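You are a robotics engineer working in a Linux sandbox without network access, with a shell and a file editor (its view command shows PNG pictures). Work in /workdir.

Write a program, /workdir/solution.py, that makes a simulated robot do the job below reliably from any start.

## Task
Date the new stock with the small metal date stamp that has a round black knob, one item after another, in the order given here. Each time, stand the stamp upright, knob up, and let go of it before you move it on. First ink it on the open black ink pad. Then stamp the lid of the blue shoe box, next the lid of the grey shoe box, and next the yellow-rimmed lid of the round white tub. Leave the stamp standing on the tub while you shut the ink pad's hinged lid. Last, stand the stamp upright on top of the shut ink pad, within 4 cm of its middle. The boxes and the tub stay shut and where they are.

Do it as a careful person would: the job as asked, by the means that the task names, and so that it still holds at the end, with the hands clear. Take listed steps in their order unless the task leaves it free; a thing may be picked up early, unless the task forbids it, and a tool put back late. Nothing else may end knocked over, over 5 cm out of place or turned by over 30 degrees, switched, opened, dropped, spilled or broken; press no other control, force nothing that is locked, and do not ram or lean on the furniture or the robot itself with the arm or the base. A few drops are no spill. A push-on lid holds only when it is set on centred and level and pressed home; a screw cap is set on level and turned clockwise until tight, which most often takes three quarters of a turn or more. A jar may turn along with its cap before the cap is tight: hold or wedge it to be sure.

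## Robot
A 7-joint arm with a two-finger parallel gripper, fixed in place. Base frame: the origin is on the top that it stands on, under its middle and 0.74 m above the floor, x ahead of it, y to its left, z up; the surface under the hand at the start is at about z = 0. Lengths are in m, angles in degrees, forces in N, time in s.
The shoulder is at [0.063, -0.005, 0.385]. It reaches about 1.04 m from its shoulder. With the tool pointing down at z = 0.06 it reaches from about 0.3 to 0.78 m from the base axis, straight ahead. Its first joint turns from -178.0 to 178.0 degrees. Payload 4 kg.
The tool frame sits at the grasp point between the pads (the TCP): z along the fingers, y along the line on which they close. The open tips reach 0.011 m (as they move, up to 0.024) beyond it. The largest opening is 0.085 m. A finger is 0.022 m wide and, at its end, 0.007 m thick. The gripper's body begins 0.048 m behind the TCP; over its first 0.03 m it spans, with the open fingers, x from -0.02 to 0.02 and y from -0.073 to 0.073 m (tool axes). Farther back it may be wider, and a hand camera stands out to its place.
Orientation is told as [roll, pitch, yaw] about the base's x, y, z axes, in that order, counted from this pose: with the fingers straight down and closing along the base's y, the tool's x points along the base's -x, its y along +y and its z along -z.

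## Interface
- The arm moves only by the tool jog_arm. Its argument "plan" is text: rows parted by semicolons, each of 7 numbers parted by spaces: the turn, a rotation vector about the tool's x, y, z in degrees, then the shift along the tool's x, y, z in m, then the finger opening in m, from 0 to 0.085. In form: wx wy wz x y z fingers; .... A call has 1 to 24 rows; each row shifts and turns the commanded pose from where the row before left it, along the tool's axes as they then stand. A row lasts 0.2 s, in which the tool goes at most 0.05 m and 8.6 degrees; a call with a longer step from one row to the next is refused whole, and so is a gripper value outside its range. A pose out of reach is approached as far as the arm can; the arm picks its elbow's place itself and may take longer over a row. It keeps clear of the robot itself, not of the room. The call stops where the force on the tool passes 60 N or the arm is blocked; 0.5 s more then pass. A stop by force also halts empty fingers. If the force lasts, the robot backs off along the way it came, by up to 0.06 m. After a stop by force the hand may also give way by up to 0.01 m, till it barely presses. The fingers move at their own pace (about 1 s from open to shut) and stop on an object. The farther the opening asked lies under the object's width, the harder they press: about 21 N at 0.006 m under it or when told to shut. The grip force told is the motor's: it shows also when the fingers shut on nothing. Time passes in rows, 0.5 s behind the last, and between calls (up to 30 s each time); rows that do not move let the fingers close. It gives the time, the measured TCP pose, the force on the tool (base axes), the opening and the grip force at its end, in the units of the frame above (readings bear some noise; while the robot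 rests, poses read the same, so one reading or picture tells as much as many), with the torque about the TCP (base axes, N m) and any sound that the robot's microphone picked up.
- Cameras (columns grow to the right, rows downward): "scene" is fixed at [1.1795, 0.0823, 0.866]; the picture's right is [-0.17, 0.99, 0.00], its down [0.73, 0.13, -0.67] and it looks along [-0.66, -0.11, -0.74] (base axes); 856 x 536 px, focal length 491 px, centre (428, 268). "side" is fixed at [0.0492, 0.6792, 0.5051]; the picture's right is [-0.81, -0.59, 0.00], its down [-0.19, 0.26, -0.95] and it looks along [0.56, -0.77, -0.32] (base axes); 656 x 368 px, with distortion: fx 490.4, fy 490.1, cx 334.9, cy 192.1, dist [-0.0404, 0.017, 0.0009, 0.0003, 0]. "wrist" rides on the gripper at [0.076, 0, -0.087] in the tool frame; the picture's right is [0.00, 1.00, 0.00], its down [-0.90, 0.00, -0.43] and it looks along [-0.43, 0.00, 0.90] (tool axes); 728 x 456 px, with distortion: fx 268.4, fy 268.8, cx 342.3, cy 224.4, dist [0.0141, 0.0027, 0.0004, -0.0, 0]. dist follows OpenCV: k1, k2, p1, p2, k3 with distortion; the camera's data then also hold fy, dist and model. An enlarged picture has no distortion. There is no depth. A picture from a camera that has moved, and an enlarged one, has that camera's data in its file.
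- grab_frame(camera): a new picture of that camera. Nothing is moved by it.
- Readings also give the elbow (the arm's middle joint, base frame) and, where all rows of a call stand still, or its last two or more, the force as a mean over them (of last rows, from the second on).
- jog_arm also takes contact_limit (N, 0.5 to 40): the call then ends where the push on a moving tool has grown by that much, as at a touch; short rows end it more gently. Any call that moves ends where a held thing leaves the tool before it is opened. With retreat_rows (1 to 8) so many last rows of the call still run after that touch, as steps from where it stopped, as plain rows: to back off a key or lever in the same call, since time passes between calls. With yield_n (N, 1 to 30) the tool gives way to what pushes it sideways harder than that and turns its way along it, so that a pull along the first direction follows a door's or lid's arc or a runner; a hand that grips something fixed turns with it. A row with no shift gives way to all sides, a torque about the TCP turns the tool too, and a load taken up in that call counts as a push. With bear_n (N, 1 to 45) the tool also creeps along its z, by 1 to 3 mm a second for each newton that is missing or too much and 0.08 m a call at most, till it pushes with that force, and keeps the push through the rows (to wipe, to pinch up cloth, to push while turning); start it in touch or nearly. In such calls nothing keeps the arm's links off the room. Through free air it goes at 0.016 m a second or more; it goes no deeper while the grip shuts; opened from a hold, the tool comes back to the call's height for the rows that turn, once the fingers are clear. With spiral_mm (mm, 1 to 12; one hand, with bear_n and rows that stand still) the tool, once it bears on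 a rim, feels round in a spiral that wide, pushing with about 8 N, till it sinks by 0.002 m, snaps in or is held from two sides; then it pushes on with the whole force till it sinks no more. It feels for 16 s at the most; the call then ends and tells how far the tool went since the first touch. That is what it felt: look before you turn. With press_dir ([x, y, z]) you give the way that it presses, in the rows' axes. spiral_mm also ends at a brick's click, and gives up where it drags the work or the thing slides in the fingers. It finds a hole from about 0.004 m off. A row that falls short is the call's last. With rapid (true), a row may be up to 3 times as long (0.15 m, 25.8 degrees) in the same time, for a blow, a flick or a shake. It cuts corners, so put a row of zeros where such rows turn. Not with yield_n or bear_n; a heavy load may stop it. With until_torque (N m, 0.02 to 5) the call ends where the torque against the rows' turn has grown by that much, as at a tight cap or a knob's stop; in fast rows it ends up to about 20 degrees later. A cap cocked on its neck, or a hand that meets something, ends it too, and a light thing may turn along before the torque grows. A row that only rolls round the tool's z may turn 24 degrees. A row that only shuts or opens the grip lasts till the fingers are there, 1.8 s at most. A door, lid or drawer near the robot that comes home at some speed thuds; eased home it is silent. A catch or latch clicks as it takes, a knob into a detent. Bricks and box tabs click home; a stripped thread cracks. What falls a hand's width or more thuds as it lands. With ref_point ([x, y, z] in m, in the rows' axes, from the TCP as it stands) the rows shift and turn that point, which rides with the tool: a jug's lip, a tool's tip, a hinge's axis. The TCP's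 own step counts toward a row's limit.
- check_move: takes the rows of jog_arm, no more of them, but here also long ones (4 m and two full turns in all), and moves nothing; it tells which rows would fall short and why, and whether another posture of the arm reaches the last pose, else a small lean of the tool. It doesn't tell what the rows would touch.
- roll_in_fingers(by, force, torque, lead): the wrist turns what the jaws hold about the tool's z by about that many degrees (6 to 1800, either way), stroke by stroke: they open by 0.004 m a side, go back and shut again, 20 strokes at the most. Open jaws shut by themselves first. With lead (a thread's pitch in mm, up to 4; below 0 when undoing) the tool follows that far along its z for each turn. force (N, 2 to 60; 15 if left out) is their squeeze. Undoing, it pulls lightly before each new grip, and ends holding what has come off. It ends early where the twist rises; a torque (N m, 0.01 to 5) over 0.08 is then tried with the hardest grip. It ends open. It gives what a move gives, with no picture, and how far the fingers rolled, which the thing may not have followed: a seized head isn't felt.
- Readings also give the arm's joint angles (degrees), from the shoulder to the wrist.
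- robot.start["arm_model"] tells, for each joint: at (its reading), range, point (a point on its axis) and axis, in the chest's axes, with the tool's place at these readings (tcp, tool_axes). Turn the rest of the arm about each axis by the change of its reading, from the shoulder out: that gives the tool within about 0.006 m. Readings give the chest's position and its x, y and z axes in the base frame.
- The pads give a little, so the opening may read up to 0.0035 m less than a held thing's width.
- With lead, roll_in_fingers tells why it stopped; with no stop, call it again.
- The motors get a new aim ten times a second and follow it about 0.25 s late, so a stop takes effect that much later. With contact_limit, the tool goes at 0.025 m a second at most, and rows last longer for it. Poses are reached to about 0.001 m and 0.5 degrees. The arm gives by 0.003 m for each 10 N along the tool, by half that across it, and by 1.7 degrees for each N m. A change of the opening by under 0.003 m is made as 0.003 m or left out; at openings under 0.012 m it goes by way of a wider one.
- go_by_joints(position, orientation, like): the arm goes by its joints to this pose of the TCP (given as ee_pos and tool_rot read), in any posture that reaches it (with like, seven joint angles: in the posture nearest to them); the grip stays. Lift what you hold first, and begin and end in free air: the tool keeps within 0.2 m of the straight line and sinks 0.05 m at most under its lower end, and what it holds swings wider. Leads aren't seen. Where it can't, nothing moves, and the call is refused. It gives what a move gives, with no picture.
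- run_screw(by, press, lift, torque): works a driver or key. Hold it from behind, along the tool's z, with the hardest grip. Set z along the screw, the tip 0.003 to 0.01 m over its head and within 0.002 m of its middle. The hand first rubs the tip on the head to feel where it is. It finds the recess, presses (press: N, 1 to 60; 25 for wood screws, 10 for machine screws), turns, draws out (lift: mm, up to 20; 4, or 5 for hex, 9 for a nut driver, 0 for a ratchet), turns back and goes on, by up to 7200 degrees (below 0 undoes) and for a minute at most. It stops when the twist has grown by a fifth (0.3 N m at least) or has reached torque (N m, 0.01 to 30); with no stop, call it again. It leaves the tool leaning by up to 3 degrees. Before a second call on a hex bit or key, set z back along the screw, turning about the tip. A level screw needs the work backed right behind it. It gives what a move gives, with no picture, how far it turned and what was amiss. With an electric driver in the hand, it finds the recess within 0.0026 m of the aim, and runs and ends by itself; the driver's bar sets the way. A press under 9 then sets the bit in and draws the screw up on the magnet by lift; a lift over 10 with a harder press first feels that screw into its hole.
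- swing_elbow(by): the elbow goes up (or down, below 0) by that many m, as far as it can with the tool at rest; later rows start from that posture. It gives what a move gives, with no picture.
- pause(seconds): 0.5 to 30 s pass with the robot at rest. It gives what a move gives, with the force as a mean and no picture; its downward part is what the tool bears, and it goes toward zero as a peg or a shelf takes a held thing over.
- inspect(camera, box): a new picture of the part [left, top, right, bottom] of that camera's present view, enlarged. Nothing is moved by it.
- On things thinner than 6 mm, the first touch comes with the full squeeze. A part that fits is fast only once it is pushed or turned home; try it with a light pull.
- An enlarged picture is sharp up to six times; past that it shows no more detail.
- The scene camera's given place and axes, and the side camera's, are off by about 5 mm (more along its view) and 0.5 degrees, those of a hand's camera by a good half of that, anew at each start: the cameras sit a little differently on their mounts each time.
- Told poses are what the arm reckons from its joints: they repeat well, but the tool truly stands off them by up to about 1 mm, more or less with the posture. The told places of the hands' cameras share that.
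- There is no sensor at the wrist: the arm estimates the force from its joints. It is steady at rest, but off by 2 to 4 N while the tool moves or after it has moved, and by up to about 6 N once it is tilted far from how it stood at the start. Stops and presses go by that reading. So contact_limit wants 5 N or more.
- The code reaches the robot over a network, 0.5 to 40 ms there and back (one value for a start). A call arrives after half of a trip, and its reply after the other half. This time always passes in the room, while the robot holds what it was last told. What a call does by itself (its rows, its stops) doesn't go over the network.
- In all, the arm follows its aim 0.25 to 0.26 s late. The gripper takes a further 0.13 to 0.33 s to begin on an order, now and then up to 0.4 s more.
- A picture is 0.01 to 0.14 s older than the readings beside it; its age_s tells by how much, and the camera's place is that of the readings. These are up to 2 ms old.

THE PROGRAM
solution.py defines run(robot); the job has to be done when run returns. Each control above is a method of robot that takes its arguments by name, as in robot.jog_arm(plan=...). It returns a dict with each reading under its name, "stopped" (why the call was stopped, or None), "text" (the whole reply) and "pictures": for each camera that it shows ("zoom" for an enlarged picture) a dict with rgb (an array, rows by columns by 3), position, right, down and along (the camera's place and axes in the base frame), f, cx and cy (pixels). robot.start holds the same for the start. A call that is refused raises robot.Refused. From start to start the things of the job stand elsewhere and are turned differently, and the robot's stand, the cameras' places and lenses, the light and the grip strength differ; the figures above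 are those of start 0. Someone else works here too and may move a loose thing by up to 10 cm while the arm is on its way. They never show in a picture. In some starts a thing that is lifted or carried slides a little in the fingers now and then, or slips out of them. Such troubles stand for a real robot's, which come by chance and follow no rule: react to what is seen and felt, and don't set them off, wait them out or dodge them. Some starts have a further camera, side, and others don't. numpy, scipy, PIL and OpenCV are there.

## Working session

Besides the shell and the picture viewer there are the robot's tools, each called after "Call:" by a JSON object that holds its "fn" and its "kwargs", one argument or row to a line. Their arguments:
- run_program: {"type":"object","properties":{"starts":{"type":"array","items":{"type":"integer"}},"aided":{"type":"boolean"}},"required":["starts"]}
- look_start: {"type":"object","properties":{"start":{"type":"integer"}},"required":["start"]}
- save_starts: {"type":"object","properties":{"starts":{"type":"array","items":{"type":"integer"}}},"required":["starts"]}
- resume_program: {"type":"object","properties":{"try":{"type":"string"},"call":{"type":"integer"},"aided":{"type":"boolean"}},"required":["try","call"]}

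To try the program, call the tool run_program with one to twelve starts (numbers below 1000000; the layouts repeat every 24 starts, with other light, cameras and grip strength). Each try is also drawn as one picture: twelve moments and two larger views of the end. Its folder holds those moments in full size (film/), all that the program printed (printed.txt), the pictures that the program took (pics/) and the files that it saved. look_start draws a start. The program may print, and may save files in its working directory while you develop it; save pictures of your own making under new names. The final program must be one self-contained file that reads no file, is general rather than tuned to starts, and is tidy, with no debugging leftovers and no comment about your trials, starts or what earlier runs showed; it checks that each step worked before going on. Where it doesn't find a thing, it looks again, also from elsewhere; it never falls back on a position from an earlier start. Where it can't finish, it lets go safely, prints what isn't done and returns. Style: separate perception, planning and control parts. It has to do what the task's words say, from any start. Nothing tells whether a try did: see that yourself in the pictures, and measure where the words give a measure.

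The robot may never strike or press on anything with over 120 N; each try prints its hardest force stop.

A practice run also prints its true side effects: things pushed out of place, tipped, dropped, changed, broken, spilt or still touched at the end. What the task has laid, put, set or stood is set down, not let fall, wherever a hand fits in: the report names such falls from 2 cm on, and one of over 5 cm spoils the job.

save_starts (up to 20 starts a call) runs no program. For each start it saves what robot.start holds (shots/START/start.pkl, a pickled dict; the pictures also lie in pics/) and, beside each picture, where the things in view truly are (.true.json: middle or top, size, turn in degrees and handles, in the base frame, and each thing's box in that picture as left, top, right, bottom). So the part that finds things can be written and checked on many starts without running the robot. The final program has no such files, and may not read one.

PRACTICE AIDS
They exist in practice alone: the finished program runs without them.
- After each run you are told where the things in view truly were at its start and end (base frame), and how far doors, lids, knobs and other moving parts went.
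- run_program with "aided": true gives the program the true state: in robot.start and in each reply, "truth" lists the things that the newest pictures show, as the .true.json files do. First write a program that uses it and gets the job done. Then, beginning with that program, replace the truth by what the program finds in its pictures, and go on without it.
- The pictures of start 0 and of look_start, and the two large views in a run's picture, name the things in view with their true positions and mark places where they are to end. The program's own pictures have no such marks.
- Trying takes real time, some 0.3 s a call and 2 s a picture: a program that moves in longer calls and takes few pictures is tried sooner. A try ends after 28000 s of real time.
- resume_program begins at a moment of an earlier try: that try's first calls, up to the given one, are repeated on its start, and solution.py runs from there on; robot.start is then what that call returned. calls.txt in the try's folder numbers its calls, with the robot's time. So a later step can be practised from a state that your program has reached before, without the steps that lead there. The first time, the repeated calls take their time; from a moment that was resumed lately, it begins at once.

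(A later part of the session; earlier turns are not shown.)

```bash
cd /workdir; cat src/3_planning.py
```

```text
# ======================================================================================
# Planning
# ======================================================================================

WIDE_OPEN = 0.085
READY_OPENING = 0.052
LOOK_DISTANCE = 0.10
HOVER_HEIGHT = 0.02
CARRY_GAP = 0.025
TIGHT_GAP = 0.002
LID_PUSH_RADIUS = 0.055
LID_FAR_BACK = 128.0
LID_RAISED = 115.0
RIM_OPENING = 0.020
FOLDED_ELBOW = 122.0
EASY_RADIUS = 0.55
HEADINGS = np.arange(-150.0, 151.0, 10.0)
LEANS = np.arange(-60.0, 81.0, 5.0)


@lru_cache(maxsize=None)
def hand_skin(opening):
    """Points on the fingers, and on the rest of the hand, in the tool frame."""
    parts = hand_parts(opening)
    return skin_of(parts[:2], 0.02), skin_of(parts[2:], 0.03)


def clearance(hands, points, solids):
    """For each of the hand's frames, how far points that ride on it stay from table and solids."""
    axes = hands.axes.transpose(0, 2, 1)
    placed = hands.origin[:, None] + points @ axes
    spine = hands.origin[:, None] + np.linspace(0.03, -0.3, 6)[:, None] * axes[:, None, 2]
    gap = placed[..., 2].min(axis=1)
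    for solid in solids:
        close = solid.distance(spine).min(axis=1) < 0.15
        gap[close] = np.minimum(gap[close], solid.distance(placed[close]).min(axis=1))
    return gap


def crowding(gap, least, ample):
    """The cost of a clearance: none when it is ample, endless under the least allowed."""
    return np.where(gap < least, np.inf, 4.0 * np.maximum(1.0 - gap / ample, 0.0) ** 2)


def cheapest(costs, poses, count=8):
    """The indices of the cheapest poses, leaving out those much like a cheaper one."""
    scaled, chosen = poses * [200.0, 200.0, 200.0, 1.0, 1.0], []
    for index in np.argsort(costs):
        if len(chosen) == count or not np.isfinite(costs[index]):
            break
        if all(np.abs(scaled[index] - scaled[other]).max() > 14.0 for other in chosen):
            chosen.append(index)
    return chosen


def best_poses(costs, poses, count=8):
    poses = poses.reshape(-1, 5)
    return poses[cheapest(costs.ravel(), poses, count)]


def flipped(postures):
    """The same poses with the wrist the other way round."""
    return wrapped(postures * [1, 1, 1, 1, 1, -1, 1] + [0, 0, 0, 0, 180, 0, 180])


def steps_between(first, last, stride):
    """Postures from one to another, without the first; the last joint takes longer strides."""
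    count = np.ceil(np.abs((last - first) * [1, 1, 1, 1, 1, 1, 0.5]).max() / stride)
    return np.linspace(first, last, max(int(count), 1) + 1)[1:]


class Kinematics:
    """The arm with its elbow up, in the upright plane through shoulder and wrist."""

    def __init__(self, start):
        model = start["arm_model"]
        joints = np.array(model["point"])
        self.shoulder = start["chest position"] + np.array([*joints[0, :2], joints[1, 2]])
        self.upper_arm = np.linalg.norm(joints[3] - joints[1])
        self.forearm = np.linalg.norm(joints[5] - joints[3])
        self.hand = np.linalg.norm(model["tcp"] - joints[5])
        self.low, self.high = np.array(model["range"]).T

    def bearing(self, points):
        return direction_of(points[..., :3] - self.shoulder)

    def swing(self, poses):
        """How far each pose's heading is turned from straight out."""
        return poses[..., 3] - self.bearing(poses)

    def postures(self, hands):
        """The joint angles for each hand frame, the wrist the way round that twists it least."""
        reach = hands.origin - self.hand * hands.axes[..., 2] - self.shoulder
        upper, fore = self.upper_arm, self.forearm
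        cos_elbow = ((reach ** 2).sum(axis=-1) - upper ** 2 - fore ** 2) / (2 * upper * fore)
        elbow = np.arccos(np.clip(cos_elbow, -1.0, 1.0))
        pitch = (np.arctan2(np.linalg.norm(reach[..., :2], axis=-1), reach[..., 2])
                 - np.arctan2(fore * np.sin(elbow), upper + fore * np.cos(elbow)))
        swing, pitch, elbow = direction_of(reach), np.degrees(pitch), np.degrees(elbow)
        forearm = turned("z", swing) @ turned("y", pitch + elbow)
        rest = forearm.swapaxes(-1, -2) @ hands.axes @ turned("z", 180.0)
        twist = -direction_of(rest[..., 2])
        bend = np.degrees(np.arccos(np.clip(rest[..., 2, 2], -1.0, 1.0)))
        roll = -np.degrees(np.arctan2(rest[..., 2, 1], -rest[..., 2, 0]))
        angles = np.stack([swing, pitch, 0 * swing, elbow, twist, bend, roll], axis=-1)
        twisted = np.abs(twist) + np.abs(roll) > 200.0
        return np.where(twisted[..., None], flipped(angles), angles)

    def forward(self, postures):
        """The elbow, the wrist and the hand's frame for each posture."""
        swing, pitch, _, elbow, twist, bend, roll = postures.T
        upper_arm = turned("z", swing) @ turned("y", pitch)
        forearm = upper_arm @ turned("y", elbow)
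        axes = forearm @ turned("z", -twist) @ turned("y", bend) @ turned("z", 180.0 - roll)
        elbows = self.shoulder + self.upper_arm * upper_arm[..., 2]
        wrists = elbows + self.forearm * forearm[..., 2]
        return elbows, wrists, Thing(wrists + self.hand * axes[..., 2], axes)

    def strain(self, postures):
        """The cost of each posture: it grows near the joints' ends and is endless past them."""
        room, elbow = np.minimum(postures - self.low, self.high - postures), postures[:, 3]
        least = np.array([5.0, 5.0, 0.0, 2.0, 10.0, 4.0, 10.0])
        ample = np.array([20.0, 20.0, 1.0, 10.0, 80.0, 20.0, 80.0])
        cost = (2.0 * (np.maximum(1.0 - room / ample, 0.0) ** 2).sum(axis=-1)
                + 4.0 * np.maximum(1.0 - elbow / 45.0, 0.0) ** 2
                + 3.0 * np.maximum((elbow - FOLDED_ELBOW) / 8.0, 0.0) ** 2)
        return np.where((room < least).any(axis=-1) | (elbow < 12.0), np.inf, cost)


@dataclass(frozen=True)
class Hold:
    """A part of the stamp to take it by: how far up its stem that part is, how wide it is,
    and how far the fingers open around it."""
    height: float
    width: float
    opening: float

    @property
    def on_knob(self):
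        return self.height == KNOB_HEIGHT


KNOB_HOLD = Hold(KNOB_HEIGHT, 2 * KNOB_RADIUS, READY_OPENING)
TIGHT_KNOB_HOLD = replace(KNOB_HOLD, opening=0.044)
BODY_HOLDS = (Hold(0.020, 0.047, 0.062), Hold(0.020, 0.025, 0.040))


def ways_to_hold(stamp):
    """For each hold that the stamp offers as it lies: the hand's headings, and their costs."""
    ways = [(TIGHT_KNOB_HOLD, direction_of(stamp.axes[:, 2]), np.arange(-45.0, 46.0, 15.0))]
    ways += [(hold, direction_of(across) + 90.0, np.array([-10.0, 0.0, 10.0]))
             for hold, across in zip(BODY_HOLDS, stamp.axes.T) if abs(across[2]) < 0.2]
    return [(hold, heading + np.r_[skews, skews + 180.0], np.tile(2 * skews / skews.max(), 2) ** 2)
            for hold, heading, skews in ways]


@dataclass(frozen=True)
class Move:
    """A pose at which the hand acts: to take the stamp with a hold, to push it by a shift,
    or to put it down, on the target or on the way there."""
    pose: np.ndarray
    hold: Hold = None
    push: np.ndarray = None
    on_target: bool = False


@dataclass(frozen=True)
class Grip:
    """How the hand holds the stamp: the stamp in the tool frame, and the hand's lean and its
    height over the stamp's lowest point as it took it."""
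    hold: Hold
    stamp: Stamp
    lean: float
    height: float

    @staticmethod
    def at(pose, hold, stamp):
        return Grip(hold, stamp.relative_to(frame_of(pose)), pose[4],
                    pose[2] - stamp.point(STAMP_SKIN)[:, 2].min())

    @property
    def standing_lean(self):
        """The lean at which the hand can stand the stamp up; None if there is no such lean."""
        x, y, z = self.stamp.axes[:, 2]
        lean = np.degrees(np.arctan2(x, -z))
        possible = self.hold.on_knob and abs(y) < 0.12 and LEANS[0] - 1 < lean < LEANS[-1] + 1
        return lean if possible else None


@dataclass(frozen=True)
class Route:
    """A way to a goal: straight up, by the joints from one posture to another, straight down."""
    rise: float
    first: np.ndarray
    last: np.ndarray
    goal: np.ndarray


class Planner:
    """Chooses hand poses and ways between them among the things, as last seen."""

    def __init__(self, kinematics, things, room):
        self.kinematics, self.things, self.room = kinematics, things, room
        self.table_points = []
        self.mishaps = []

    def note_table(self):
        """Where the things stand, there is table; stopovers are kept to that area."""
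        self.table_points += [thing.point(corner) for thing in self.things.values()
                              for corner in corners(thing.solids()[0].low, thing.solids()[0].high)]

    def besides(self, kind):
        return [thing for other, thing in self.things.items() if other is not kind]

    def solids(self, left_out=None):
        return [Solid(np.zeros(3), np.eye(3), *ROBOT_STAND), *solids_of(self.besides(left_out))]

    # ---- what a pose costs

    def arm_room(self, postures):
        """How far the arm stays from tall things in each posture."""
        elbows, wrists, hands = self.kinematics.forward(postures)
        camera = hands.origin + hands.axes @ (HAND_CAMERA * [0.7, 0.0, 1.0])
        points = np.vstack([np.linspace(elbows, wrists, 4), np.linspace(wrists, hands.origin, 4),
                            [camera, 0.6 * elbows + 0.4 * self.kinematics.shoulder]])
        return self.room.distance(points).min(axis=0)

    def arm_cost(self, postures):
        return self.kinematics.strain(postures) + 3 * crowding(self.arm_room(postures), 0.04, 0.13)

    def cost(self, poses, opening, solids, least=0.005):
        """Strain, nearness to things, and likeness to poses at which something went wrong."""
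        cost = self.arm_cost(self.kinematics.postures(frame_of(poses)))
        for mishap in self.mishaps:
            cost += 3.0 * (np.abs(poses - mishap) < [0.05, 0.05, 0.05, 18.0, 12.0]).all(axis=1)
        fingers, rest = hand_skin(opening)
        for points, limits in ((fingers, (least - 0.003, 0.012)), (rest, (least, 0.035))):
            usable = np.isfinite(cost)
            cost[usable] += crowding(clearance(frame_of(poses[usable]), points, solids), *limits)
        return cost

    def station_cost(self, poses, opening, least=0.005):
        """The cost of taking or leaving the stamp at each pose, with the ways in and out."""
        flat, solids = poses.reshape(-1, 5), self.solids(Stamp)
        cost = (self.cost(flat, opening, solids, least) + (self.kinematics.swing(flat) / 150.0) ** 2
                + (flat[:, 4] / np.where(flat[:, 4] > 0, 60.0, 40.0)) ** 2)
        for others in (backed_off(flat, 0.04), backed_off(flat, LOOK_DISTANCE),
                       shifted(flat, 0.04 * UP)):
            usable = np.isfinite(cost)
            cost[usable] += 0.2 * self.cost(others[usable], opening, solids, least)
        return cost.reshape(poses.shape[:-1])

    def sees(self, poses, thing):
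        """Whether nothing stands between the hand's camera and a thing."""
        eyes = poses[..., :3] + hand_axes(poses) @ HAND_CAMERA
        line = np.linspace(middle_of(thing), eyes, 30)[2:]
        return gaps(line, self.solids(type(thing))).min(axis=0) > 0.006

    def around(self, point, leans, headings=None):
        """Hand poses at a point, for every lean (rows) and heading (columns)."""
        bearing = self.kinematics.bearing(point)
        swings = HEADINGS if headings is None else wrapped(headings - bearing)
        lean, heading = np.meshgrid(leans, bearing + swings, indexing="ij")
        return np.dstack([np.broadcast_to(point, (*lean.shape, 3)), heading, lean])

    # ---- where to look from

    def home(self, bearing):
        """A pose high over the table from which the hand's camera sees much of it."""
        place = self.kinematics.shoulder + turned("z", bearing) @ [0.42, 0.0, 0.0]
        return np.r_[place[:2], 0.38, bearing, 20.0]

    def viewpoints(self, thing, distance, count):
        """Poses from which the hand's camera sees a thing from about a distance."""
        poses = np.tile(self.around(middle_of(thing), np.arange(-20.0, 61.0, 10.0)), (3, 1, 1, 1))
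        extra = np.array([0.0, 0.06, 0.12])[:, None, None]
        axes = hand_axes(poses)
        sight = axes @ turned("y", -15.0) @ UP
        poses[..., :3] -= (distance + extra)[..., None] * sight + axes @ HAND_CAMERA
        cost = self.cost(poses.reshape(-1, 5), WIDE_OPEN, self.solids(), 0.035)
        cost = (cost.reshape(poses.shape[:-1]) + 12.0 * extra + 6.0 * (1.0 + sight[..., 2])
                + np.abs(HEADINGS) / 100.0 + 10.0 * ~self.sees(poses, thing))
        poses = poses.reshape(-1, 5)
        return poses[cheapest(cost.ravel(), poses * [0.0, 0.0, 0.0, 0.25, 0.5], count)]

    def lookouts(self, place, grip):
        """Poses short of a placing from which the target shows past the fingers and the stamp."""
        lean, slope = np.radians(place[4]), np.tan(np.radians(21.0))
        lifts = np.arange(0.04, 0.17, 0.02)
        drops = lifts + grip.height
        backs = ((HAND_CAMERA[0] + slope * HAND_CAMERA[2]
                  + drops * (np.sin(lean) - slope * np.cos(lean)))
                 / (np.cos(lean) + slope * np.sin(lean))).clip(0.0)
        ahead = turned("z", place[3])[:, 0]
        poses = shifted(np.tile(place, (len(lifts), 1)),
                        lifts[:, None] * UP - backs[:, None] * ahead)
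        cost = self.cost(poses, grip.hold.width, self.solids(), CARRY_GAP) + 30.0 * lifts
        load = grip.stamp.point(STAMP_SKIN)
        cost[clearance(frame_of(poses), load, self.solids()) < CARRY_GAP] = np.inf
        return [*best_poses(cost, poses, 2), shifted(place, HOVER_HEIGHT * UP)]

    # ---- where to put the stamp

    def spots_on(self, target):
        """(cost, point) pairs on a target: its middle, and a little nearer and farther."""
        middle = target.origin + target.top * UP
        outward = unit((middle - self.kinematics.shoulder) * [1.0, 1.0, 0.0])
        shares = (0.0, -0.5, -1.0, 0.5, 1.0) if isinstance(target, Box) else (0.0, -1.0)
        return [(2.0 * abs(share), middle + share * target.leeway * outward) for share in shares]

    def free_spots(self, point):
        """(cost, point) pairs on open table, the nearer to a point the better."""
        spots = grid_points(*(np.arange(*span, 0.02) for span in WORKSPACE), 0.0).reshape(-1, 3)
        spots = spots[depth_within(self.table_points, spots) > 0.03]
        gap = np.min([solid.distance(spots) for solid in self.solids(Stamp)], axis=0)
        cost = (3.0 * crowding(gap, 0.05, 0.16) + 4.0 * level_distance(spots, point)
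                + 10.0 * np.abs(level_distance(spots, self.kinematics.shoulder) - EASY_RADIUS))
        return [(cost[index], spots[index])
                for index in cheapest(cost, np.pad(spots, ((0, 0), (0, 2))), 5)]

    def standings(self, grip, spots):
        """The poses in which a grip stands the stamp on the spots, and their costs."""
        if grip.standing_lean is None or not spots:
< truncated lines 324-338 >
...f, grip, point):
        """The poses in which a grip lays the stamp down again, better to take, and their costs."""
        spots = self.free_spots(point) + [
            spot for box in self.things.values()
            if isinstance(box, Box) and level_under(point, [box]) for spot in self.spots_on(box)]
        if not spots:
            return np.array([np.inf]), np.zeros((1, 5))
        poses = np.vstack([self.around(spot + grip.height * UP, [grip.lean])[0]
                           for _, spot in spots])
        axes = hand_axes(poses)
        poses[:, :2] -= (axes @ grip.stamp.body)[:, :2]
        cost = (self.station_cost(poses, grip.hold.opening)
                + np.repeat([extra for extra, _ in spots], len(HEADINGS))
                + self.righting_cost(poses[:, :3] + axes @ grip.stamp.knob,
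                                     direction_of(axes @ grip.stamp.axes[:, 2])))
        cost[clearance(frame_of(shifted(poses, 0.008 * UP)), grip.stamp.point(STAMP_SKIN),
                       self.solids(Stamp)) < 0.005] = np.inf
        return cost, poses

    def placings(self, grip, kind, hand):
        """Where to put the held stamp: on the target, else stood or laid at a stopover."""
        def in_order(cost, poses, on_target=False):
            turn = np.abs(self.kinematics.swing(poses) - self.kinematics.swing(hand)) / 300.0
            return [Move(pose, on_target=on_target) for pose in best_poses(cost + turn, poses, 5)]

        if kind is not None:
            yield from in_order(*self.standings(grip, self.spots_on(self.things[kind])), True)
        yield from in_order(*self.standings(grip, self.free_spots(hand[:3])))
        yield from in_order(*self.layings(grip, hand[:3]))

    # ---- how to take the stamp

    def pick_poses(self, hold, leans, headings, hand):
        """Poses that take the stamp, by lean (rows) and heading (columns), and their costs."""
        stamp = self.things[Stamp]
        poses = self.around(stamp.point(hold.height * UP), leans, headings)
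        rise = 0.013 * np.sin(np.radians(min(stamp.tilt, 90.0)))
        poses[..., :3] += rise * unit(UP - hand_axes(poses)[..., 2])
        cost = (self.station_cost(poses, hold.opening)
                + np.abs(poses[..., 3:] - hand[3:]).sum(axis=-1) / 300.0
                + 3.0 * ~self.sees(backed_off(poses, LOOK_DISTANCE), stamp))
        body, knob = stamp.solids()
        shut = clearance(frame_of(poses.reshape(-1, 5)), np.vstack(hand_skin(hold.width)),
                         [*self.solids(Stamp), body if hold.on_knob else knob])
        return np.where(shut.reshape(cost.shape) < 0.002, np.inf, cost), poses

    def picks_to_stand(self, spots, hand):
        """Picks after which the stamp can be stood on one of the spots."""
        stamp = self.things[Stamp]
        hold = KNOB_HOLD if stamp.upright else TIGHT_KNOB_HOLD
        if stamp.upright:
            cost, poses = self.pick_poses(hold, LEANS, None, hand)
            across = np.sin(np.radians(poses[..., 3] - direction_of(stamp.axes[:, 0])))
            cost += across ** 2
        else:
            headings = direction_of(stamp.axes[:, 2]) + np.array([0.0, 180.0])
            cost, poses = self.pick_poses(hold, LEANS, headings, hand)
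            cost, poses = cost.reshape(-1, 1), poses.reshape(-1, 1, 5)
        swing = self.kinematics.swing
        for row in np.flatnonzero(np.isfinite(cost).any(axis=1)):
            place_cost, places = self.standings(Grip.at(poses[row, 0], hold, stamp), spots)
            turn = np.abs(swing(poses[row])[:, None] - swing(places)) / 300.0
            cost[row] += (place_cost + turn).min(axis=1)
        return [Move(pose, hold) for pose in best_poses(cost, poses)]

    def picks_to_lay(self, hand):
        """Picks, also askew or by the body, after which a lying stamp can be laid down better."""
        stamp = self.things[Stamp]
        moves = []
        for hold, headings, skew_cost in ways_to_hold(stamp):
            cost, poses = self.pick_poses(hold, LEANS[::2], headings, hand)
            cost, poses = (cost + skew_cost).ravel(), poses.reshape(-1, 5)
            for index in cheapest(cost, poses, 4):
                after = self.layings(Grip.at(poses[index], hold, stamp), stamp.knob)[0].min()
                moves.append((-cost[index] - after, Move(poses[index], hold)))
        return [move for gain, move in ranked(moves) if np.isfinite(gain)]

    def push_starts(self, way):
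        """Poses with the shut fingertips down beside the stamp, to push it one way: (cost, pose)."""
        stamp = self.things[Stamp]
        line = stamp.point(0.025 * UP) - np.arange(0.02, 0.1, 0.002)[:, None] * way
        gap = np.min([solid.distance(line) for solid in stamp.solids()], axis=0)
        levels = stamp.point(STAMP_SKIN)[:, 2]
        foot = np.r_[line[np.argmax(gap > 0.018), :2], levels.min()]
        heights = np.linspace(0.007, np.ptp(levels) - 0.011, 3)
        leans = [-20.0, -5.0, 0.0, 5.0, 15.0, 30.0, 45.0, 60.0]
        headings = direction_of(way) + np.arange(0.0, 360.0, 15.0)
        poses = np.array([self.around(foot + height * UP, leans, headings) for height in heights])
        poses = shifted(backed_off(poses, finger_reach(0.0)),
                        0.011 * np.abs(np.sin(np.radians(poses[..., 4:]))) * UP)
        cost = self.station_cost(poses, 0.0, TIGHT_GAP) + 100.0 * heights[:, None, None]
        cost, poses = cost.ravel(), poses.reshape(-1, 5)
        return [(cost[index], poses[index]) for index in cheapest(cost, poses, 6)]

    def pushes(self):
        """Ways to push the stamp into the open."""
        lengths = np.arange(0.02, 0.27, 0.02)
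        ways = turned("z", np.arange(0, 360, 15)) @ self.things[GreyBox].axes[:, 0]
        worths = self.worth_of_shifts(lengths[:, None, None] * ways).T - 5.0 * lengths
        moves = []
        for worth, way in zip(worths, ways):
            shifts = (lengths[:, None] + 0.008) * way
            for cost, pose in self.push_starts(way) if np.isfinite(worth[1]) else []:
                ends = shifted(np.tile(pose, (len(lengths), 1)), shifts)
                costs = self.cost(ends, 0.0, self.solids(Stamp), TIGHT_GAP)
                gains = (worth - 0.2 * (cost + np.maximum.accumulate(costs)))[1:]
                moves.append((gains.max(), Move(pose, push=shifts[1 + gains.argmax()])))
        return [move for gain, move in ranked(moves) if np.isfinite(gain)]

    def worth_of_shifts(self, shifts):
        """How good it would be to have slid the stamp by each shift, given by length (rows) and
        direction (columns); minus infinity where something is in the way or support ends."""
        stamp, others = self.things[Stamp], self.besides(Stamp)
        skin, body = stamp.point(STAMP_SKIN), stamp.body
        level = level_under(body, others)
        walls = solids_of([thing for thing in others if not level_under(body, [thing])])
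        gap, gap_now = (np.min([wall.distance(points).min(axis=-1) for wall in walls], axis=0)
                        for points in (skin + shifts[..., None, :], skin))
        supported = (np.all([level_under(body + shifts + step, others) == level
                             for step in level_shifts(0.03, 0.03)], axis=0) if level
                     else depth_within(self.table_points, body + shifts)
                     > min(depth_within(self.table_points, body) - 0.005, 0.03))
        possible = np.minimum.accumulate(supported & (gap > min(gap_now, 0.005) - 0.003))
        shifts = shifts[possible]
        around = (stamp.knob + shifts) * [1.0, 1.0, 0.0] + (level + 0.05) * UP
        openness = (gaps(around[:, None] + level_shifts(0.12, 0.02), walls) > 0).mean(axis=1)
        radius = level_distance(body + shifts, self.kinematics.shoulder)
        worth = np.full(gap.shape, -np.inf)
        worth[possible] = (10.0 * openness + 60.0 * gap[possible].clip(max=0.04)
                           - 0.4 * self.taking_cost(shifts).clip(max=25.0)
                           - 40.0 * (np.abs(radius - 0.52) - 0.16).clip(0.0))
        return worth

    def taking_cost(self, shifts):
        """About what it would cost to take the stamp once it is slid by each shift."""
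        stamp, costs = self.things[Stamp], []
        for hold, headings, skew_cost in ways_to_hold(stamp):
            poses = self.around(stamp.point(hold.height * UP) + 0.013 * UP, [0.0, 30.0], headings)
            poses = poses + np.pad(shifts, ((0, 0), (0, 2)))[:, None, None]
            cost = self.cost(poses.reshape(-1, 5), hold.opening, self.solids(Stamp))
            costs.append((cost.reshape(poses.shape[:-1]) + skew_cost).min(axis=(1, 2)))
        return np.min(costs, axis=0)

    def way_out(self, hand, grip):
        """A small shift after which a stamp that lay against something can be lifted past it."""
        solids, shifts = self.solids(Stamp), level_shifts(0.04, 0.008)
        load = grip.stamp.placed_in(hand).point(STAMP_SKIN)
        column = np.vstack([load + lift * UP for lift in np.arange(0.015, 0.13, 0.015)])
        worth = gaps(column + shifts[:, None], solids).min(axis=1).clip(max=0.012)
        for points in (load, hand.point(np.vstack(hand_skin(grip.hold.width)))):
            least = min(gaps(points + 0.005 * UP, solids).min(), 0.004) - 0.001
            for share in (0.5, 1.0):
                moved = points + 0.005 * UP + share * shifts[:, None]
                worth[gaps(moved, solids).min(axis=1) < least] = -np.inf
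        return shifts[np.argmax(worth - 0.1 * np.linalg.norm(shifts, axis=1))] + 0.005 * UP

    def picks(self, kind, hand):
        """Ways to go about the stamp, the most direct first."""
        stamp = self.things[Stamp]
        yield from self.picks_to_stand(self.spots_on(self.things[kind]), hand)
        yield from self.picks_to_stand(self.free_spots(stamp.knob), hand)
        if not stamp.upright:
            yield from self.picks_to_lay(hand)
        yield from self.pushes()

    # ---- the lid, and ways between poses

    def lid_sweeps(self, hand):
        """Paths on which the shut fingertips push the pad's lid down, the best first."""
        pad = self.things[Pad]
        angles = np.linspace(pad.lid_angle, 7.0, int(pad.lid_angle / 7.0) + 2)
        lids = [replace(pad, lid_angle=angle).lid() for angle in angles]
        touches = np.array([lid.point([0.0, -LID_PUSH_RADIUS, LID_THICKNESS]) for lid in lids])
        normals = np.array([lid.axes[:, 2] for lid in lids])
        stances = self.around(pad.origin, np.arange(-10.0, 61.0, 10.0)).reshape(-1, 5)
        axes = hand_axes(stances)
        tips = corners((-0.010, -0.007, 0.020), (0.010, 0.007, finger_reach(0.0)))
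        tips = tips @ axes.transpose(0, 2, 1)
        middle = tips.mean(axis=1, keepdims=True)
        depth = ((middle - tips) @ normals.T).max(axis=1)
        paths = np.repeat(stances[:, None], len(angles), axis=1)
        paths[..., :3] = touches + depth[..., None] * normals - middle
        behind = shifted(paths[:, 0], 0.025 * np.r_[normals[0, :2], max(normals[0, 2], 0.0)])
        above = shifted(behind, 0.07 * UP)

        skin = np.vstack(hand_skin(0.0))
        costs = [self.cost(above, READY_OPENING, self.solids(), 0.012),
                 self.cost(behind, 0.0, self.solids(), 0.008)]
        for poses, angle in zip(paths.transpose(1, 0, 2)[::3], angles[::3]):
            lid = replace(pad, lid_angle=angle).solids()
            gap = clearance(frame_of(poses), skin[skin[:, 2] < -0.012], lid)
            costs.append(self.cost(poses, 0.0, self.solids(Pad), 0.008)
                         + crowding(gap, 0.0, 0.015))
        across = np.sin(np.radians(stances[:, 3] - direction_of(pad.axes[:, 0])))
        hooked = (axes[..., 2] @ pad.axes[:, 1]).clip(0.0)
        cost = (np.max(costs, axis=0) + np.abs(stances[:, 4]) / 30.0 + 0.3 * across ** 2
                + 2.0 * hooked + np.abs(stances[:, 3:] - hand[3:]).sum(axis=1) / 300.0)
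        return [np.vstack([above[index], behind[index], paths[index]])
                for index in cheapest(cost, stances)]

    def lid_lifts(self):
        """Paths on which the fingers pinch a side rim of a lid that lies far back, and raise it."""
        pad = self.things[Pad]
        angles = np.linspace(pad.lid_angle, LID_RAISED, 10)
        lids = [replace(pad, lid_angle=angle).lid() for angle in angles]
        paths = []
        for side, flip, slant in itertools.product((-1, 1), (0, 180), range(-30, 31, 10)):
            grip = [side * (PAD_HALF[0] - 0.001), -0.05, 0.005 - 0.00018 * abs(slant)]
            rims = np.array([lid.point(grip) for lid in lids])
            heading = self.around(rims[0], [0.0], direction_of(pad.axes[:, 1]) + flip)[0, 0, 3]
            leans = np.cos(np.radians(flip)) * (180.0 - angles - slant)
            arc = backed_off(np.column_stack([rims, 0 * leans + heading, leans]), finger_reach(0.0))
            path = np.vstack([backed_off(arc[0], 0.09), backed_off(arc[0], 0.02), arc])
            cost = self.cost(path, RIM_OPENING, self.solids(Pad), 0.004).max()
            paths.append((-cost - (slant / 12.0) ** 2, path))
        return [path for gain, path in ranked(paths) if np.isfinite(gain)]

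    def route(self, hand, posture, goal, opening, grip):
        """A low and easy way from the hand's frame and posture to a pose; None if none is clear."""
        kinematics, solids = self.kinematics, self.solids()
        points = np.vstack([*hand_skin(grip.hold.width), grip.stamp.point(STAMP_SKIN)] if grip
                           else hand_skin(opening))
        ends = Thing(np.array([hand.origin, goal[:3]]), np.array([hand.axes, hand_axes(goal)]))
        least_gap = min(clearance(ends, points, solids).min() - 0.002, CARRY_GAP)
        least_room = min(self.arm_room(kinematics.postures(ends)).min() - 0.01, 0.045)
        best = np.inf, None
        for height in np.arange(ends.origin[:, 2].min(), 0.45, 0.015):
            rises = np.maximum(height - ends.origin[:, 2], 0.0)
            tops = ends.moved(rises[:, None] * UP)
            if 15.0 * rises.sum() > best[0] or clearance(tops, points, solids).min() < least_gap:
                break
            first, over = kinematics.postures(tops)
            first = min(first, flipped(first), key=lambda one: np.abs(one - posture).sum())
            for last in (over, flipped(over)):
                path = np.vstack([first, steps_between(first, last, 2.0)])
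                room = self.arm_room(path).min()
                gap = clearance(kinematics.forward(path)[2], points, solids).min()
                effort = np.abs((last - first) * [1, 1, 1, 1, 2, 1, 0.3]).max() / 100.0
                cost = (15.0 * rises.sum() + effort + kinematics.strain(last[None])[0]
                        + crowding(gap, CARRY_GAP - 0.003, 0.06) + crowding(room, least_room, 0.13))
                if cost < best[0] and (first[3] > 5.0 or not rises[0]):
                    best = cost, Route(rises[0], first, last, goal)
        return best[1]
```

```bash
cd /workdir; cat src/4_control.py src/5_job.py
```

```text
# ======================================================================================
# Control
# ======================================================================================

MAX_ROWS = 22
JOINT_STRIDE = 30.0
TOUCH_FORCE = 7.0
BUMP_FORCE = 13.0


class Refusal(Setback):
    """The robot would not make a move."""


def frames_along(frames, stride, swing=7.0):
    """Frames on the straight legs between the given ones, without the first."""
    way = []
    for start, end in zip(frames, frames[1:]):
        shift = end.origin - start.origin
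        turn = Rotation.from_matrix(start.axes.T @ end.axes).as_rotvec(degrees=True)
        count = max(np.linalg.norm(shift) / stride, np.linalg.norm(turn) / swing, 1.0)
        for share in np.linspace(0.0, 1.0, int(np.ceil(count - 0.01)) + 1)[1:]:
            axes = start.axes @ Rotation.from_rotvec(share * turn, degrees=True).as_matrix()
            way.append(Thing(start.origin + share * shift, axes))
    return way


class Arm:
    """Moves the hand through poses. A move that fails, or loses the stamp, raises Setback."""

    def __init__(self, robot, kinematics):
        self.robot = robot
        self.kinematics = kinematics
        self.reading = robot.start
        self.opening = WIDE_OPEN
        self.grip = None
        self.aim = self.pose

    @property
    def frame(self):
        return tool_frame(self.reading)

    @property
    def pose(self):
        frame = self.frame
        bearing = self.kinematics.bearing(frame.origin)
        heading = bearing + wrapped(direction_of(frame.axes[:, 1]) + 90.0 - bearing)
        return np.r_[frame.origin, heading,
                     np.degrees(np.arctan2(frame.axes[2, 0], -frame.axes[2, 2]))]

    @property
    def posture(self):
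        return np.array(self.reading["joint angles"])

    def holds(self, hold):
        return self.opening == 0.0 and abs(self.reading["opening"] - hold.width) < 0.006

    def order(self, control, **arguments):
        """Call one of the robot's controls and take in its readings."""
        try:
            self.reading = control(**arguments)
        except self.robot.Refused as refusal:
            raise Refusal(f"a move was refused: {refusal}") from refusal
        if self.grip and not self.holds(self.grip.hold):
            raise Setback("the stamp has left the fingers")

    def is_at(self, goal):
        frame = self.frame
        turn = Rotation.from_matrix(frame.axes.T @ goal.axes).magnitude()
        return turn < 0.03 and np.linalg.norm(frame.origin - goal.origin) < 0.004

    def jog(self, frames, **options):
        """One call through the frames, with a still row at its end."""
        rows = []
        for start, end in zip([self.frame, *frames], [*frames, frames[-1]]):
            turn = Rotation.from_matrix(start.axes.T @ end.axes).as_rotvec(degrees=True)
            rows.append([*turn, *start.local(end.origin), self.opening])
        plan = "; ".join(" ".join(f"{value:.5f}" for value in row) for row in rows)
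        self.order(self.robot.jog_arm, plan=plan, **options)
        if not (self.reading["stopped"] or self.is_at(frames[-1])):
            self.rest(0.8)

    def follow(self, way, stride, **options):
        """Go straight through the frames; False where the hand was stopped or fell short."""
        frames = frames_along([self.frame, *way], stride)
        for leg in np.array_split(frames, -(-len(frames) // MAX_ROWS)):
            self.jog(leg, **options)
            if not (self.reading["stopped"] or self.is_at(leg[-1])):
                self.jog(frames_along([self.frame, leg[-1]], stride)[:MAX_ROWS], **options)
            if self.reading["stopped"] or not self.is_at(leg[-1]):
                return False
        return True

    def move(self, poses, stride=0.03, **options):
        self.aim = poses[-1]
        if not self.follow(map(frame_of, poses), stride, **options):
            raise Setback("the hand was stopped on its way")

    def shift(self, shift, stride=0.03, **options):
        """Shift the hand without turning it; False where it was stopped or fell short."""
        return self.follow([self.frame.moved(shift)], stride, **options)

    def back_off(self, distance):
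        return self.shift(-distance * self.frame.axes[:, 2], 0.02)

    def take_posture(self, posture, halvings=3):
        """Go by the joints, which keeps the elbow on top; a refused step is taken in halves."""
        hand = self.kinematics.forward(posture)[2]
        turn = Rotation.from_matrix(hand.axes @ np.diag([-1.0, 1.0, -1.0]))
        try:
            self.order(self.robot.go_by_joints, position=hand.origin.tolist(),
                       orientation=turn.as_euler("xyz", degrees=True).tolist(),
                       like=posture.tolist())
        except Refusal:
            if not halvings:
                raise
            self.take_posture((self.posture + posture) / 2, halvings - 1)
            self.take_posture(posture, halvings - 1)
        if self.reading["stopped"]:
            raise Setback("the arm was stopped on its way")

    def travel(self, route):
        self.aim = route.goal
        if route.rise > 0.002 and not self.shift(route.rise * UP):
            raise Setback("the hand was stopped as it rose")
        for posture in steps_between(route.first, route.last, JOINT_STRIDE):
            self.take_posture(posture)
        if not self.is_at(frame_of(route.goal)):
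            self.move([route.goal])

    def touch_down(self, depth, stride=0.004):
        """Creep down by up to a depth; True where the hand met something."""
        self.aim = shifted(self.pose, -depth * UP)
        return not self.shift(-depth * UP, stride, contact_limit=TOUCH_FORCE)

    def set_fingers(self, opening):
        """Open or shut the fingers, and so give up any grip."""
        self.grip = None
        if opening != self.opening:
            self.opening = opening
            self.order(self.robot.jog_arm, plan=f"0 0 0 0 0 0 {opening}")

    def rest(self, seconds):
        self.order(self.robot.pause, seconds=seconds)


# ======================================================================================
# The job
# ======================================================================================

ROUNDS_PER_STEP = 30
KINDS = (BlueBox, GreyBox, Tub, Pad, Stamp)


def has_moved(before, after):
    """Whether a thing is too far from where it was thought to be to go on with a plan for it."""
    marks, allowed = LOOKS[type(before)].marks, 0.02
    if isinstance(before, Stamp):
        marks, allowed = np.outer([KNOB_HEIGHT, 0.03], UP), 0.007
    return np.linalg.norm(after.point(marks) - before.point(marks), axis=1).max() > allowed


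class Job:
    def __init__(self, robot):
        self.kinematics = Kinematics(robot.start)
        self.arm = Arm(robot, self.kinematics)
        self.eyes = Eyes(robot, self.arm)
        self.things = self.eyes.things
        self.planner = Planner(self.kinematics, self.things, self.eyes.room)
        self.last_stamp = None
        self.bad_landings = 0

    def steps(self):
        """Each step's name, and one round of work on it that tells whether it is done."""
        return [("find the things", self.survey),
                ("ink the stamp", self.ink_stamp),
                ("stamp the blue box", lambda: self.stand_stamp_on(BlueBox)),
                ("stamp the grey box", lambda: self.stand_stamp_on(GreyBox)),
                ("stamp the tub", lambda: self.stand_stamp_on(Tub)),
                ("shut the ink pad", self.shut_pad),
                ("stand the stamp on the shut pad", lambda: self.stand_stamp_on(Pad))]

    def persist(self, work):
        reason = "it did not work out"
        for _ in range(ROUNDS_PER_STEP):
            try:
                if work():
                    return
            except Setback as setback:
                reason = str(setback)
                self.planner.mishaps.append(self.arm.aim)
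                self.recover()
        raise Unfinished(reason)

    # ---- getting about

    def travel(self, goal):
        """Go to a pose by a clear way; False, without moving, if the arm has none."""
        arm = self.arm
        route = self.planner.route(arm.frame, arm.posture, goal, arm.opening, arm.grip)
        if route:
            arm.travel(route)
        return bool(route)

    def travel_for(self, options, start_of=lambda pose: pose):
        """Go to the start of the first option to which there is a way, and give that option."""
        for option in options:
            if self.travel(start_of(option)):
                return option
        self.go_home()
        raise Setback("there is no way to reach it")

    def go_home(self, turn=0.0):
        """Go high over the middle of the things."""
        arm = self.arm
        places = [thing.origin for thing in self.things.values() if not isinstance(thing, Box)]
        home = self.planner.home(self.kinematics.bearing(np.mean(places or [arm.pose[:3]], axis=0))
                                 + turn)
        if not self.travel(home):
            arm.shift(max(0.3 - arm.pose[2], 0.0) * UP)
            arm.shift(home[:3] - arm.pose[:3])
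            arm.take_posture(self.kinematics.postures(frame_of(home)))

    def recover(self):
        """After a setback: note a lost stamp, and take the hand clear of what it is near."""
        arm = self.arm
        if arm.grip:
            if arm.holds(arm.grip.hold):
                with suppress(Setback):
                    arm.shift(0.04 * UP, contact_limit=BUMP_FORCE)
                    return
            self.last_stamp = arm.grip.stamp.placed_in(arm.frame)
            arm.set_fingers(arm.grip.hold.opening)
            arm.rest(1.5)
        if arm.pose[2] < 0.25:
            arm.back_off(0.06)
        arm.set_fingers(READY_OPENING)

    # ---- looking

    def survey(self):
        """Find all five things, from more places if need be, and measure the ink pad."""
        for turn in (0.0, 25.0, -25.0):
            self.go_home(turn)
            self.eyes.discover(self.eyes.all_views())
            self.eyes.review("wrist")
            missing = [kind.label for kind in KINDS if kind not in self.things]
            if not missing:
                self.planner.note_table()
                self.inspect_pad()
                return True
        raise Unfinished("not found: " + ", ".join(missing))

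    def examine(self, candidate):
        """Measure a thing from close by, from several sides if need be: (confidence, thing)."""
        best = 0.0, candidate
        distance = 0.21 + (LOOKS[type(candidate)].extent - LOOKS[Stamp].extent)
        for pose in self.planner.viewpoints(candidate, distance, 3):
            if best[0] < SURE and self.travel(pose):
                best = ranked([best, self.eyes.measure(best[1] if best[0] > LIKELY else candidate)])[0]
        return best

    def find(self, last):
        """Look for a thing where it was last, then farther off, from one place after another."""
        kind = type(last)
        if not self.arm.grip:
            self.arm.set_fingers(WIDE_OPEN)
        below = replace(last, origin=last.origin * [1.0, 1.0, 0.0])
        rounds = [(pose, near(last, 0.3)) for pose in self.planner.viewpoints(below, 0.42, 3)]
        rounds += [(pose, self.eyes.within_reach) for thing in self.things.values()
                   for pose in self.planner.viewpoints(thing, 0.42, 1)]
        examined = []
        for pose, allowed in rounds:
            self.travel(pose)
            views = [self.eyes.review("wrist"), *map(self.eyes.view, self.eyes.fixed_cameras)]
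            for _, candidate in self.eyes.candidates(last, views, allowed, 6)[:4]:
                if all(level_distance(middle_of(candidate), middle_of(other)) > 0.04
                       for _, other in examined):
                    examined.append(self.examine(candidate))
                    if examined[-1][0] > SURE:
                        break
            if examined and ranked(examined)[0][0] > LIKELY:
                self.things[kind] = ranked(examined)[0][1]
                return
        raise Unfinished(f"the {kind.label} is nowhere to be seen")

    def locate(self, kind):
        """Measure a thing from where the hand is or, failing that, search for it."""
        known = self.things[kind]
        if not self.eyes.sight(kind):
            if kind is Stamp:
                self.last_stamp = self.things.pop(Stamp)
            self.find(known)

    def still_there(self, kind):
        """Measure a thing anew; True, with the hand as it was, if the plan for it still holds."""
        before, pose, opening = self.things[kind], self.arm.pose, self.arm.opening
        if self.planner.sees(pose, before):
            self.locate(kind)
        if has_moved(before, self.things[kind]):
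            return False
        if not self.arm.is_at(frame_of(pose)):
            self.travel_for([pose])
        if not self.arm.grip:
            self.arm.set_fingers(opening)
        return True

    def inspect_pad(self):
        self.travel_for(self.planner.viewpoints(self.things[Pad], 0.27, 4))
        self.locate(Pad)
        self.eyes.measure_lid()

    # ---- the stamp

    def ink_stamp(self):
        if self.things[Pad].shut:
            self.inspect_pad()
            raise Setback("the ink pad is not open")
        return self.stand_stamp_on(Pad) and not self.things[Pad].shut

    def stand_stamp_on(self, kind):
        if not self.arm.grip:
            self.take_stamp(kind)
        return bool(self.arm.grip) and self.put_stamp(kind)

    def take_stamp(self, kind):
        """Take the stamp, or push it to where that can be done."""
        arm = self.arm
        if Stamp not in self.things:
            self.find(self.last_stamp)
        self.eyes.review("scene")
        arm.set_fingers(READY_OPENING)
        planned_for = self.things[Stamp]
        try:
            move = self.travel_for(self.planner.picks(kind, arm.pose),
                                   lambda move: backed_off(move.pose, LOOK_DISTANCE))
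        except Setback:
            self.last_stamp = self.things.pop(Stamp)
            raise
        if not self.still_there(Stamp):
            return
        stamp = self.last_stamp = self.things[Stamp]
        part = (move.hold.height if move.hold else 0.03) * UP
        pose = shifted(move.pose, stamp.point(part) - planned_for.point(part))
        arm.set_fingers(move.hold.opening if move.hold else 0.0)
        arm.move([backed_off(pose, 0.04)], 0.02)
        del self.things[Stamp]
        arm.move([pose], 0.005, contact_limit=BUMP_FORCE)
        if move.hold:
            self.grasp(Grip.at(pose, move.hold, stamp))
        else:
            self.push(move.push)

    def grasp(self, grip):
        arm = self.arm
        arm.set_fingers(0.0)
        if not arm.holds(grip.hold):
            arm.set_fingers(grip.hold.opening)
            raise Setback("the fingers missed the stamp")
        arm.grip, self.bad_landings = grip, 0
        if not self.last_stamp.upright:
            arm.shift(self.planner.way_out(arm.frame, grip), 0.005, contact_limit=BUMP_FORCE)

    def push(self, shift):
        arm, start = self.arm, self.arm.frame.origin
        arm.shift(shift, 0.005, contact_limit=TOUCH_FORCE)
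        self.last_stamp = self.last_stamp.moved(arm.frame.origin - start)
        arm.shift(-0.008 * unit(shift))
        arm.back_off(LOOK_DISTANCE)

    def put_stamp(self, kind):
        """Put the held stamp on the target, or at a stopover; True if it stands on the target.
        A stamp that keeps landing amiss has slid in the fingers, and is put down to be retaken."""
        arm = self.arm
        moves = self.planner.placings(arm.grip, kind if self.bad_landings < 2 else None, arm.pose)
        options = ((move, stop) for move in moves for stop in self.first_stops(move))
        move, _ = self.travel_for(options, lambda option: option[1])
        place = move.pose
        if move.on_target:
            planned_for = self.things[kind]
            self.locate(kind)
            shift = self.things[kind].origin - planned_for.origin
            if np.linalg.norm(shift) > 0.02:
                return False
            place = shifted(place, shift)
            self.travel_for([shifted(place, HOVER_HEIGHT * UP)])
        self.set_down(place, 0.008 if move.on_target else 0.04)
        if self.planner.sees(arm.pose, self.things[Stamp]):
            self.locate(Stamp)
        self.eyes.review("wrist")
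        return move.on_target and self.things[kind].bears(self.things[Stamp])

    def first_stops(self, move):
        if move.on_target:
            return self.planner.lookouts(move.pose, self.arm.grip)
        return [shifted(move.pose, HOVER_HEIGHT * UP)]

    def set_down(self, place, allowed):
        """Lower the stamp until it bears on something near the height that is due, and let go."""
        arm, grip = self.arm, self.arm.grip
        touched = arm.touch_down(arm.pose[2] - place[2] + allowed + 0.012)
        if not (touched and abs(arm.pose[2] - place[2]) < allowed):
            self.bad_landings += 1
            raise Setback("the stamp did not come to rest where it should")
        self.things[Stamp] = grip.stamp.placed_in(frame_of(place))
        arm.set_fingers(grip.hold.opening)
        arm.move([backed_off(arm.pose, LOOK_DISTANCE)], 0.02)

    # ---- the lid

    def shut_pad(self):
        arm = self.arm
        self.eyes.review("scene")
        self.inspect_pad()
        pad = self.things[Pad]
        if pad.shut:
            return True
        far_back = pad.lid_angle > LID_FAR_BACK
        arm.set_fingers(READY_OPENING)
        paths = self.planner.lid_lifts() if far_back else self.planner.lid_sweeps(arm.pose)
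        path = self.travel_for(paths, lambda path: path[0])
        if self.still_there(Pad):
            work = self.raise_lid if far_back else self.lower_lid
            work(shifted(path[1:], self.things[Pad].origin - pad.origin))
            arm.set_fingers(READY_OPENING)
        return False

    def raise_lid(self, path):
        arm = self.arm
        arm.set_fingers(RIM_OPENING)
        arm.move(path[:2], 0.005, contact_limit=BUMP_FORCE)
        arm.set_fingers(0.0)
        arm.follow(map(frame_of, path[2:]), 0.005, contact_limit=BUMP_FORCE)
        arm.set_fingers(RIM_OPENING)
        self.things[Pad] = replace(self.things[Pad], lid_angle=LID_RAISED)
        arm.back_off(0.06)

    def lower_lid(self, path):
        arm = self.arm
        arm.set_fingers(0.0)
        arm.move(path, 0.005, contact_limit=BUMP_FORCE)
        arm.touch_down(0.020, 0.001)
        self.things[Pad] = replace(self.things[Pad], lid_angle=0.0)
        arm.move([shifted(arm.pose, 0.08 * UP)], 0.02)

    # ---- the end

    def empty_hand(self):
        if self.arm.grip:
            self.put_stamp(None)
        return not self.arm.grip

    def withdraw(self):
        """Put down what is still held, and take the hand clear."""
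        arm = self.arm
        with suppress(Unfinished, Setback):
            self.persist(self.empty_hand)
        if arm.grip:
            with suppress(Setback):
                arm.touch_down(arm.pose[2])
            arm.set_fingers(arm.grip.hold.opening)
            arm.back_off(LOOK_DISTANCE)
        arm.shift(0.08 * UP)


def run(robot):
    job = Job(robot)
    steps = job.steps()
    try:
        while steps:
            job.persist(steps[0][1])
            steps.pop(0)
    except Exception as reason:
        print(f"Not done: {', '.join(name for name, _ in steps)} ({reason}).")
    with suppress(Setback, robot.Refused):
        job.withdraw()
```

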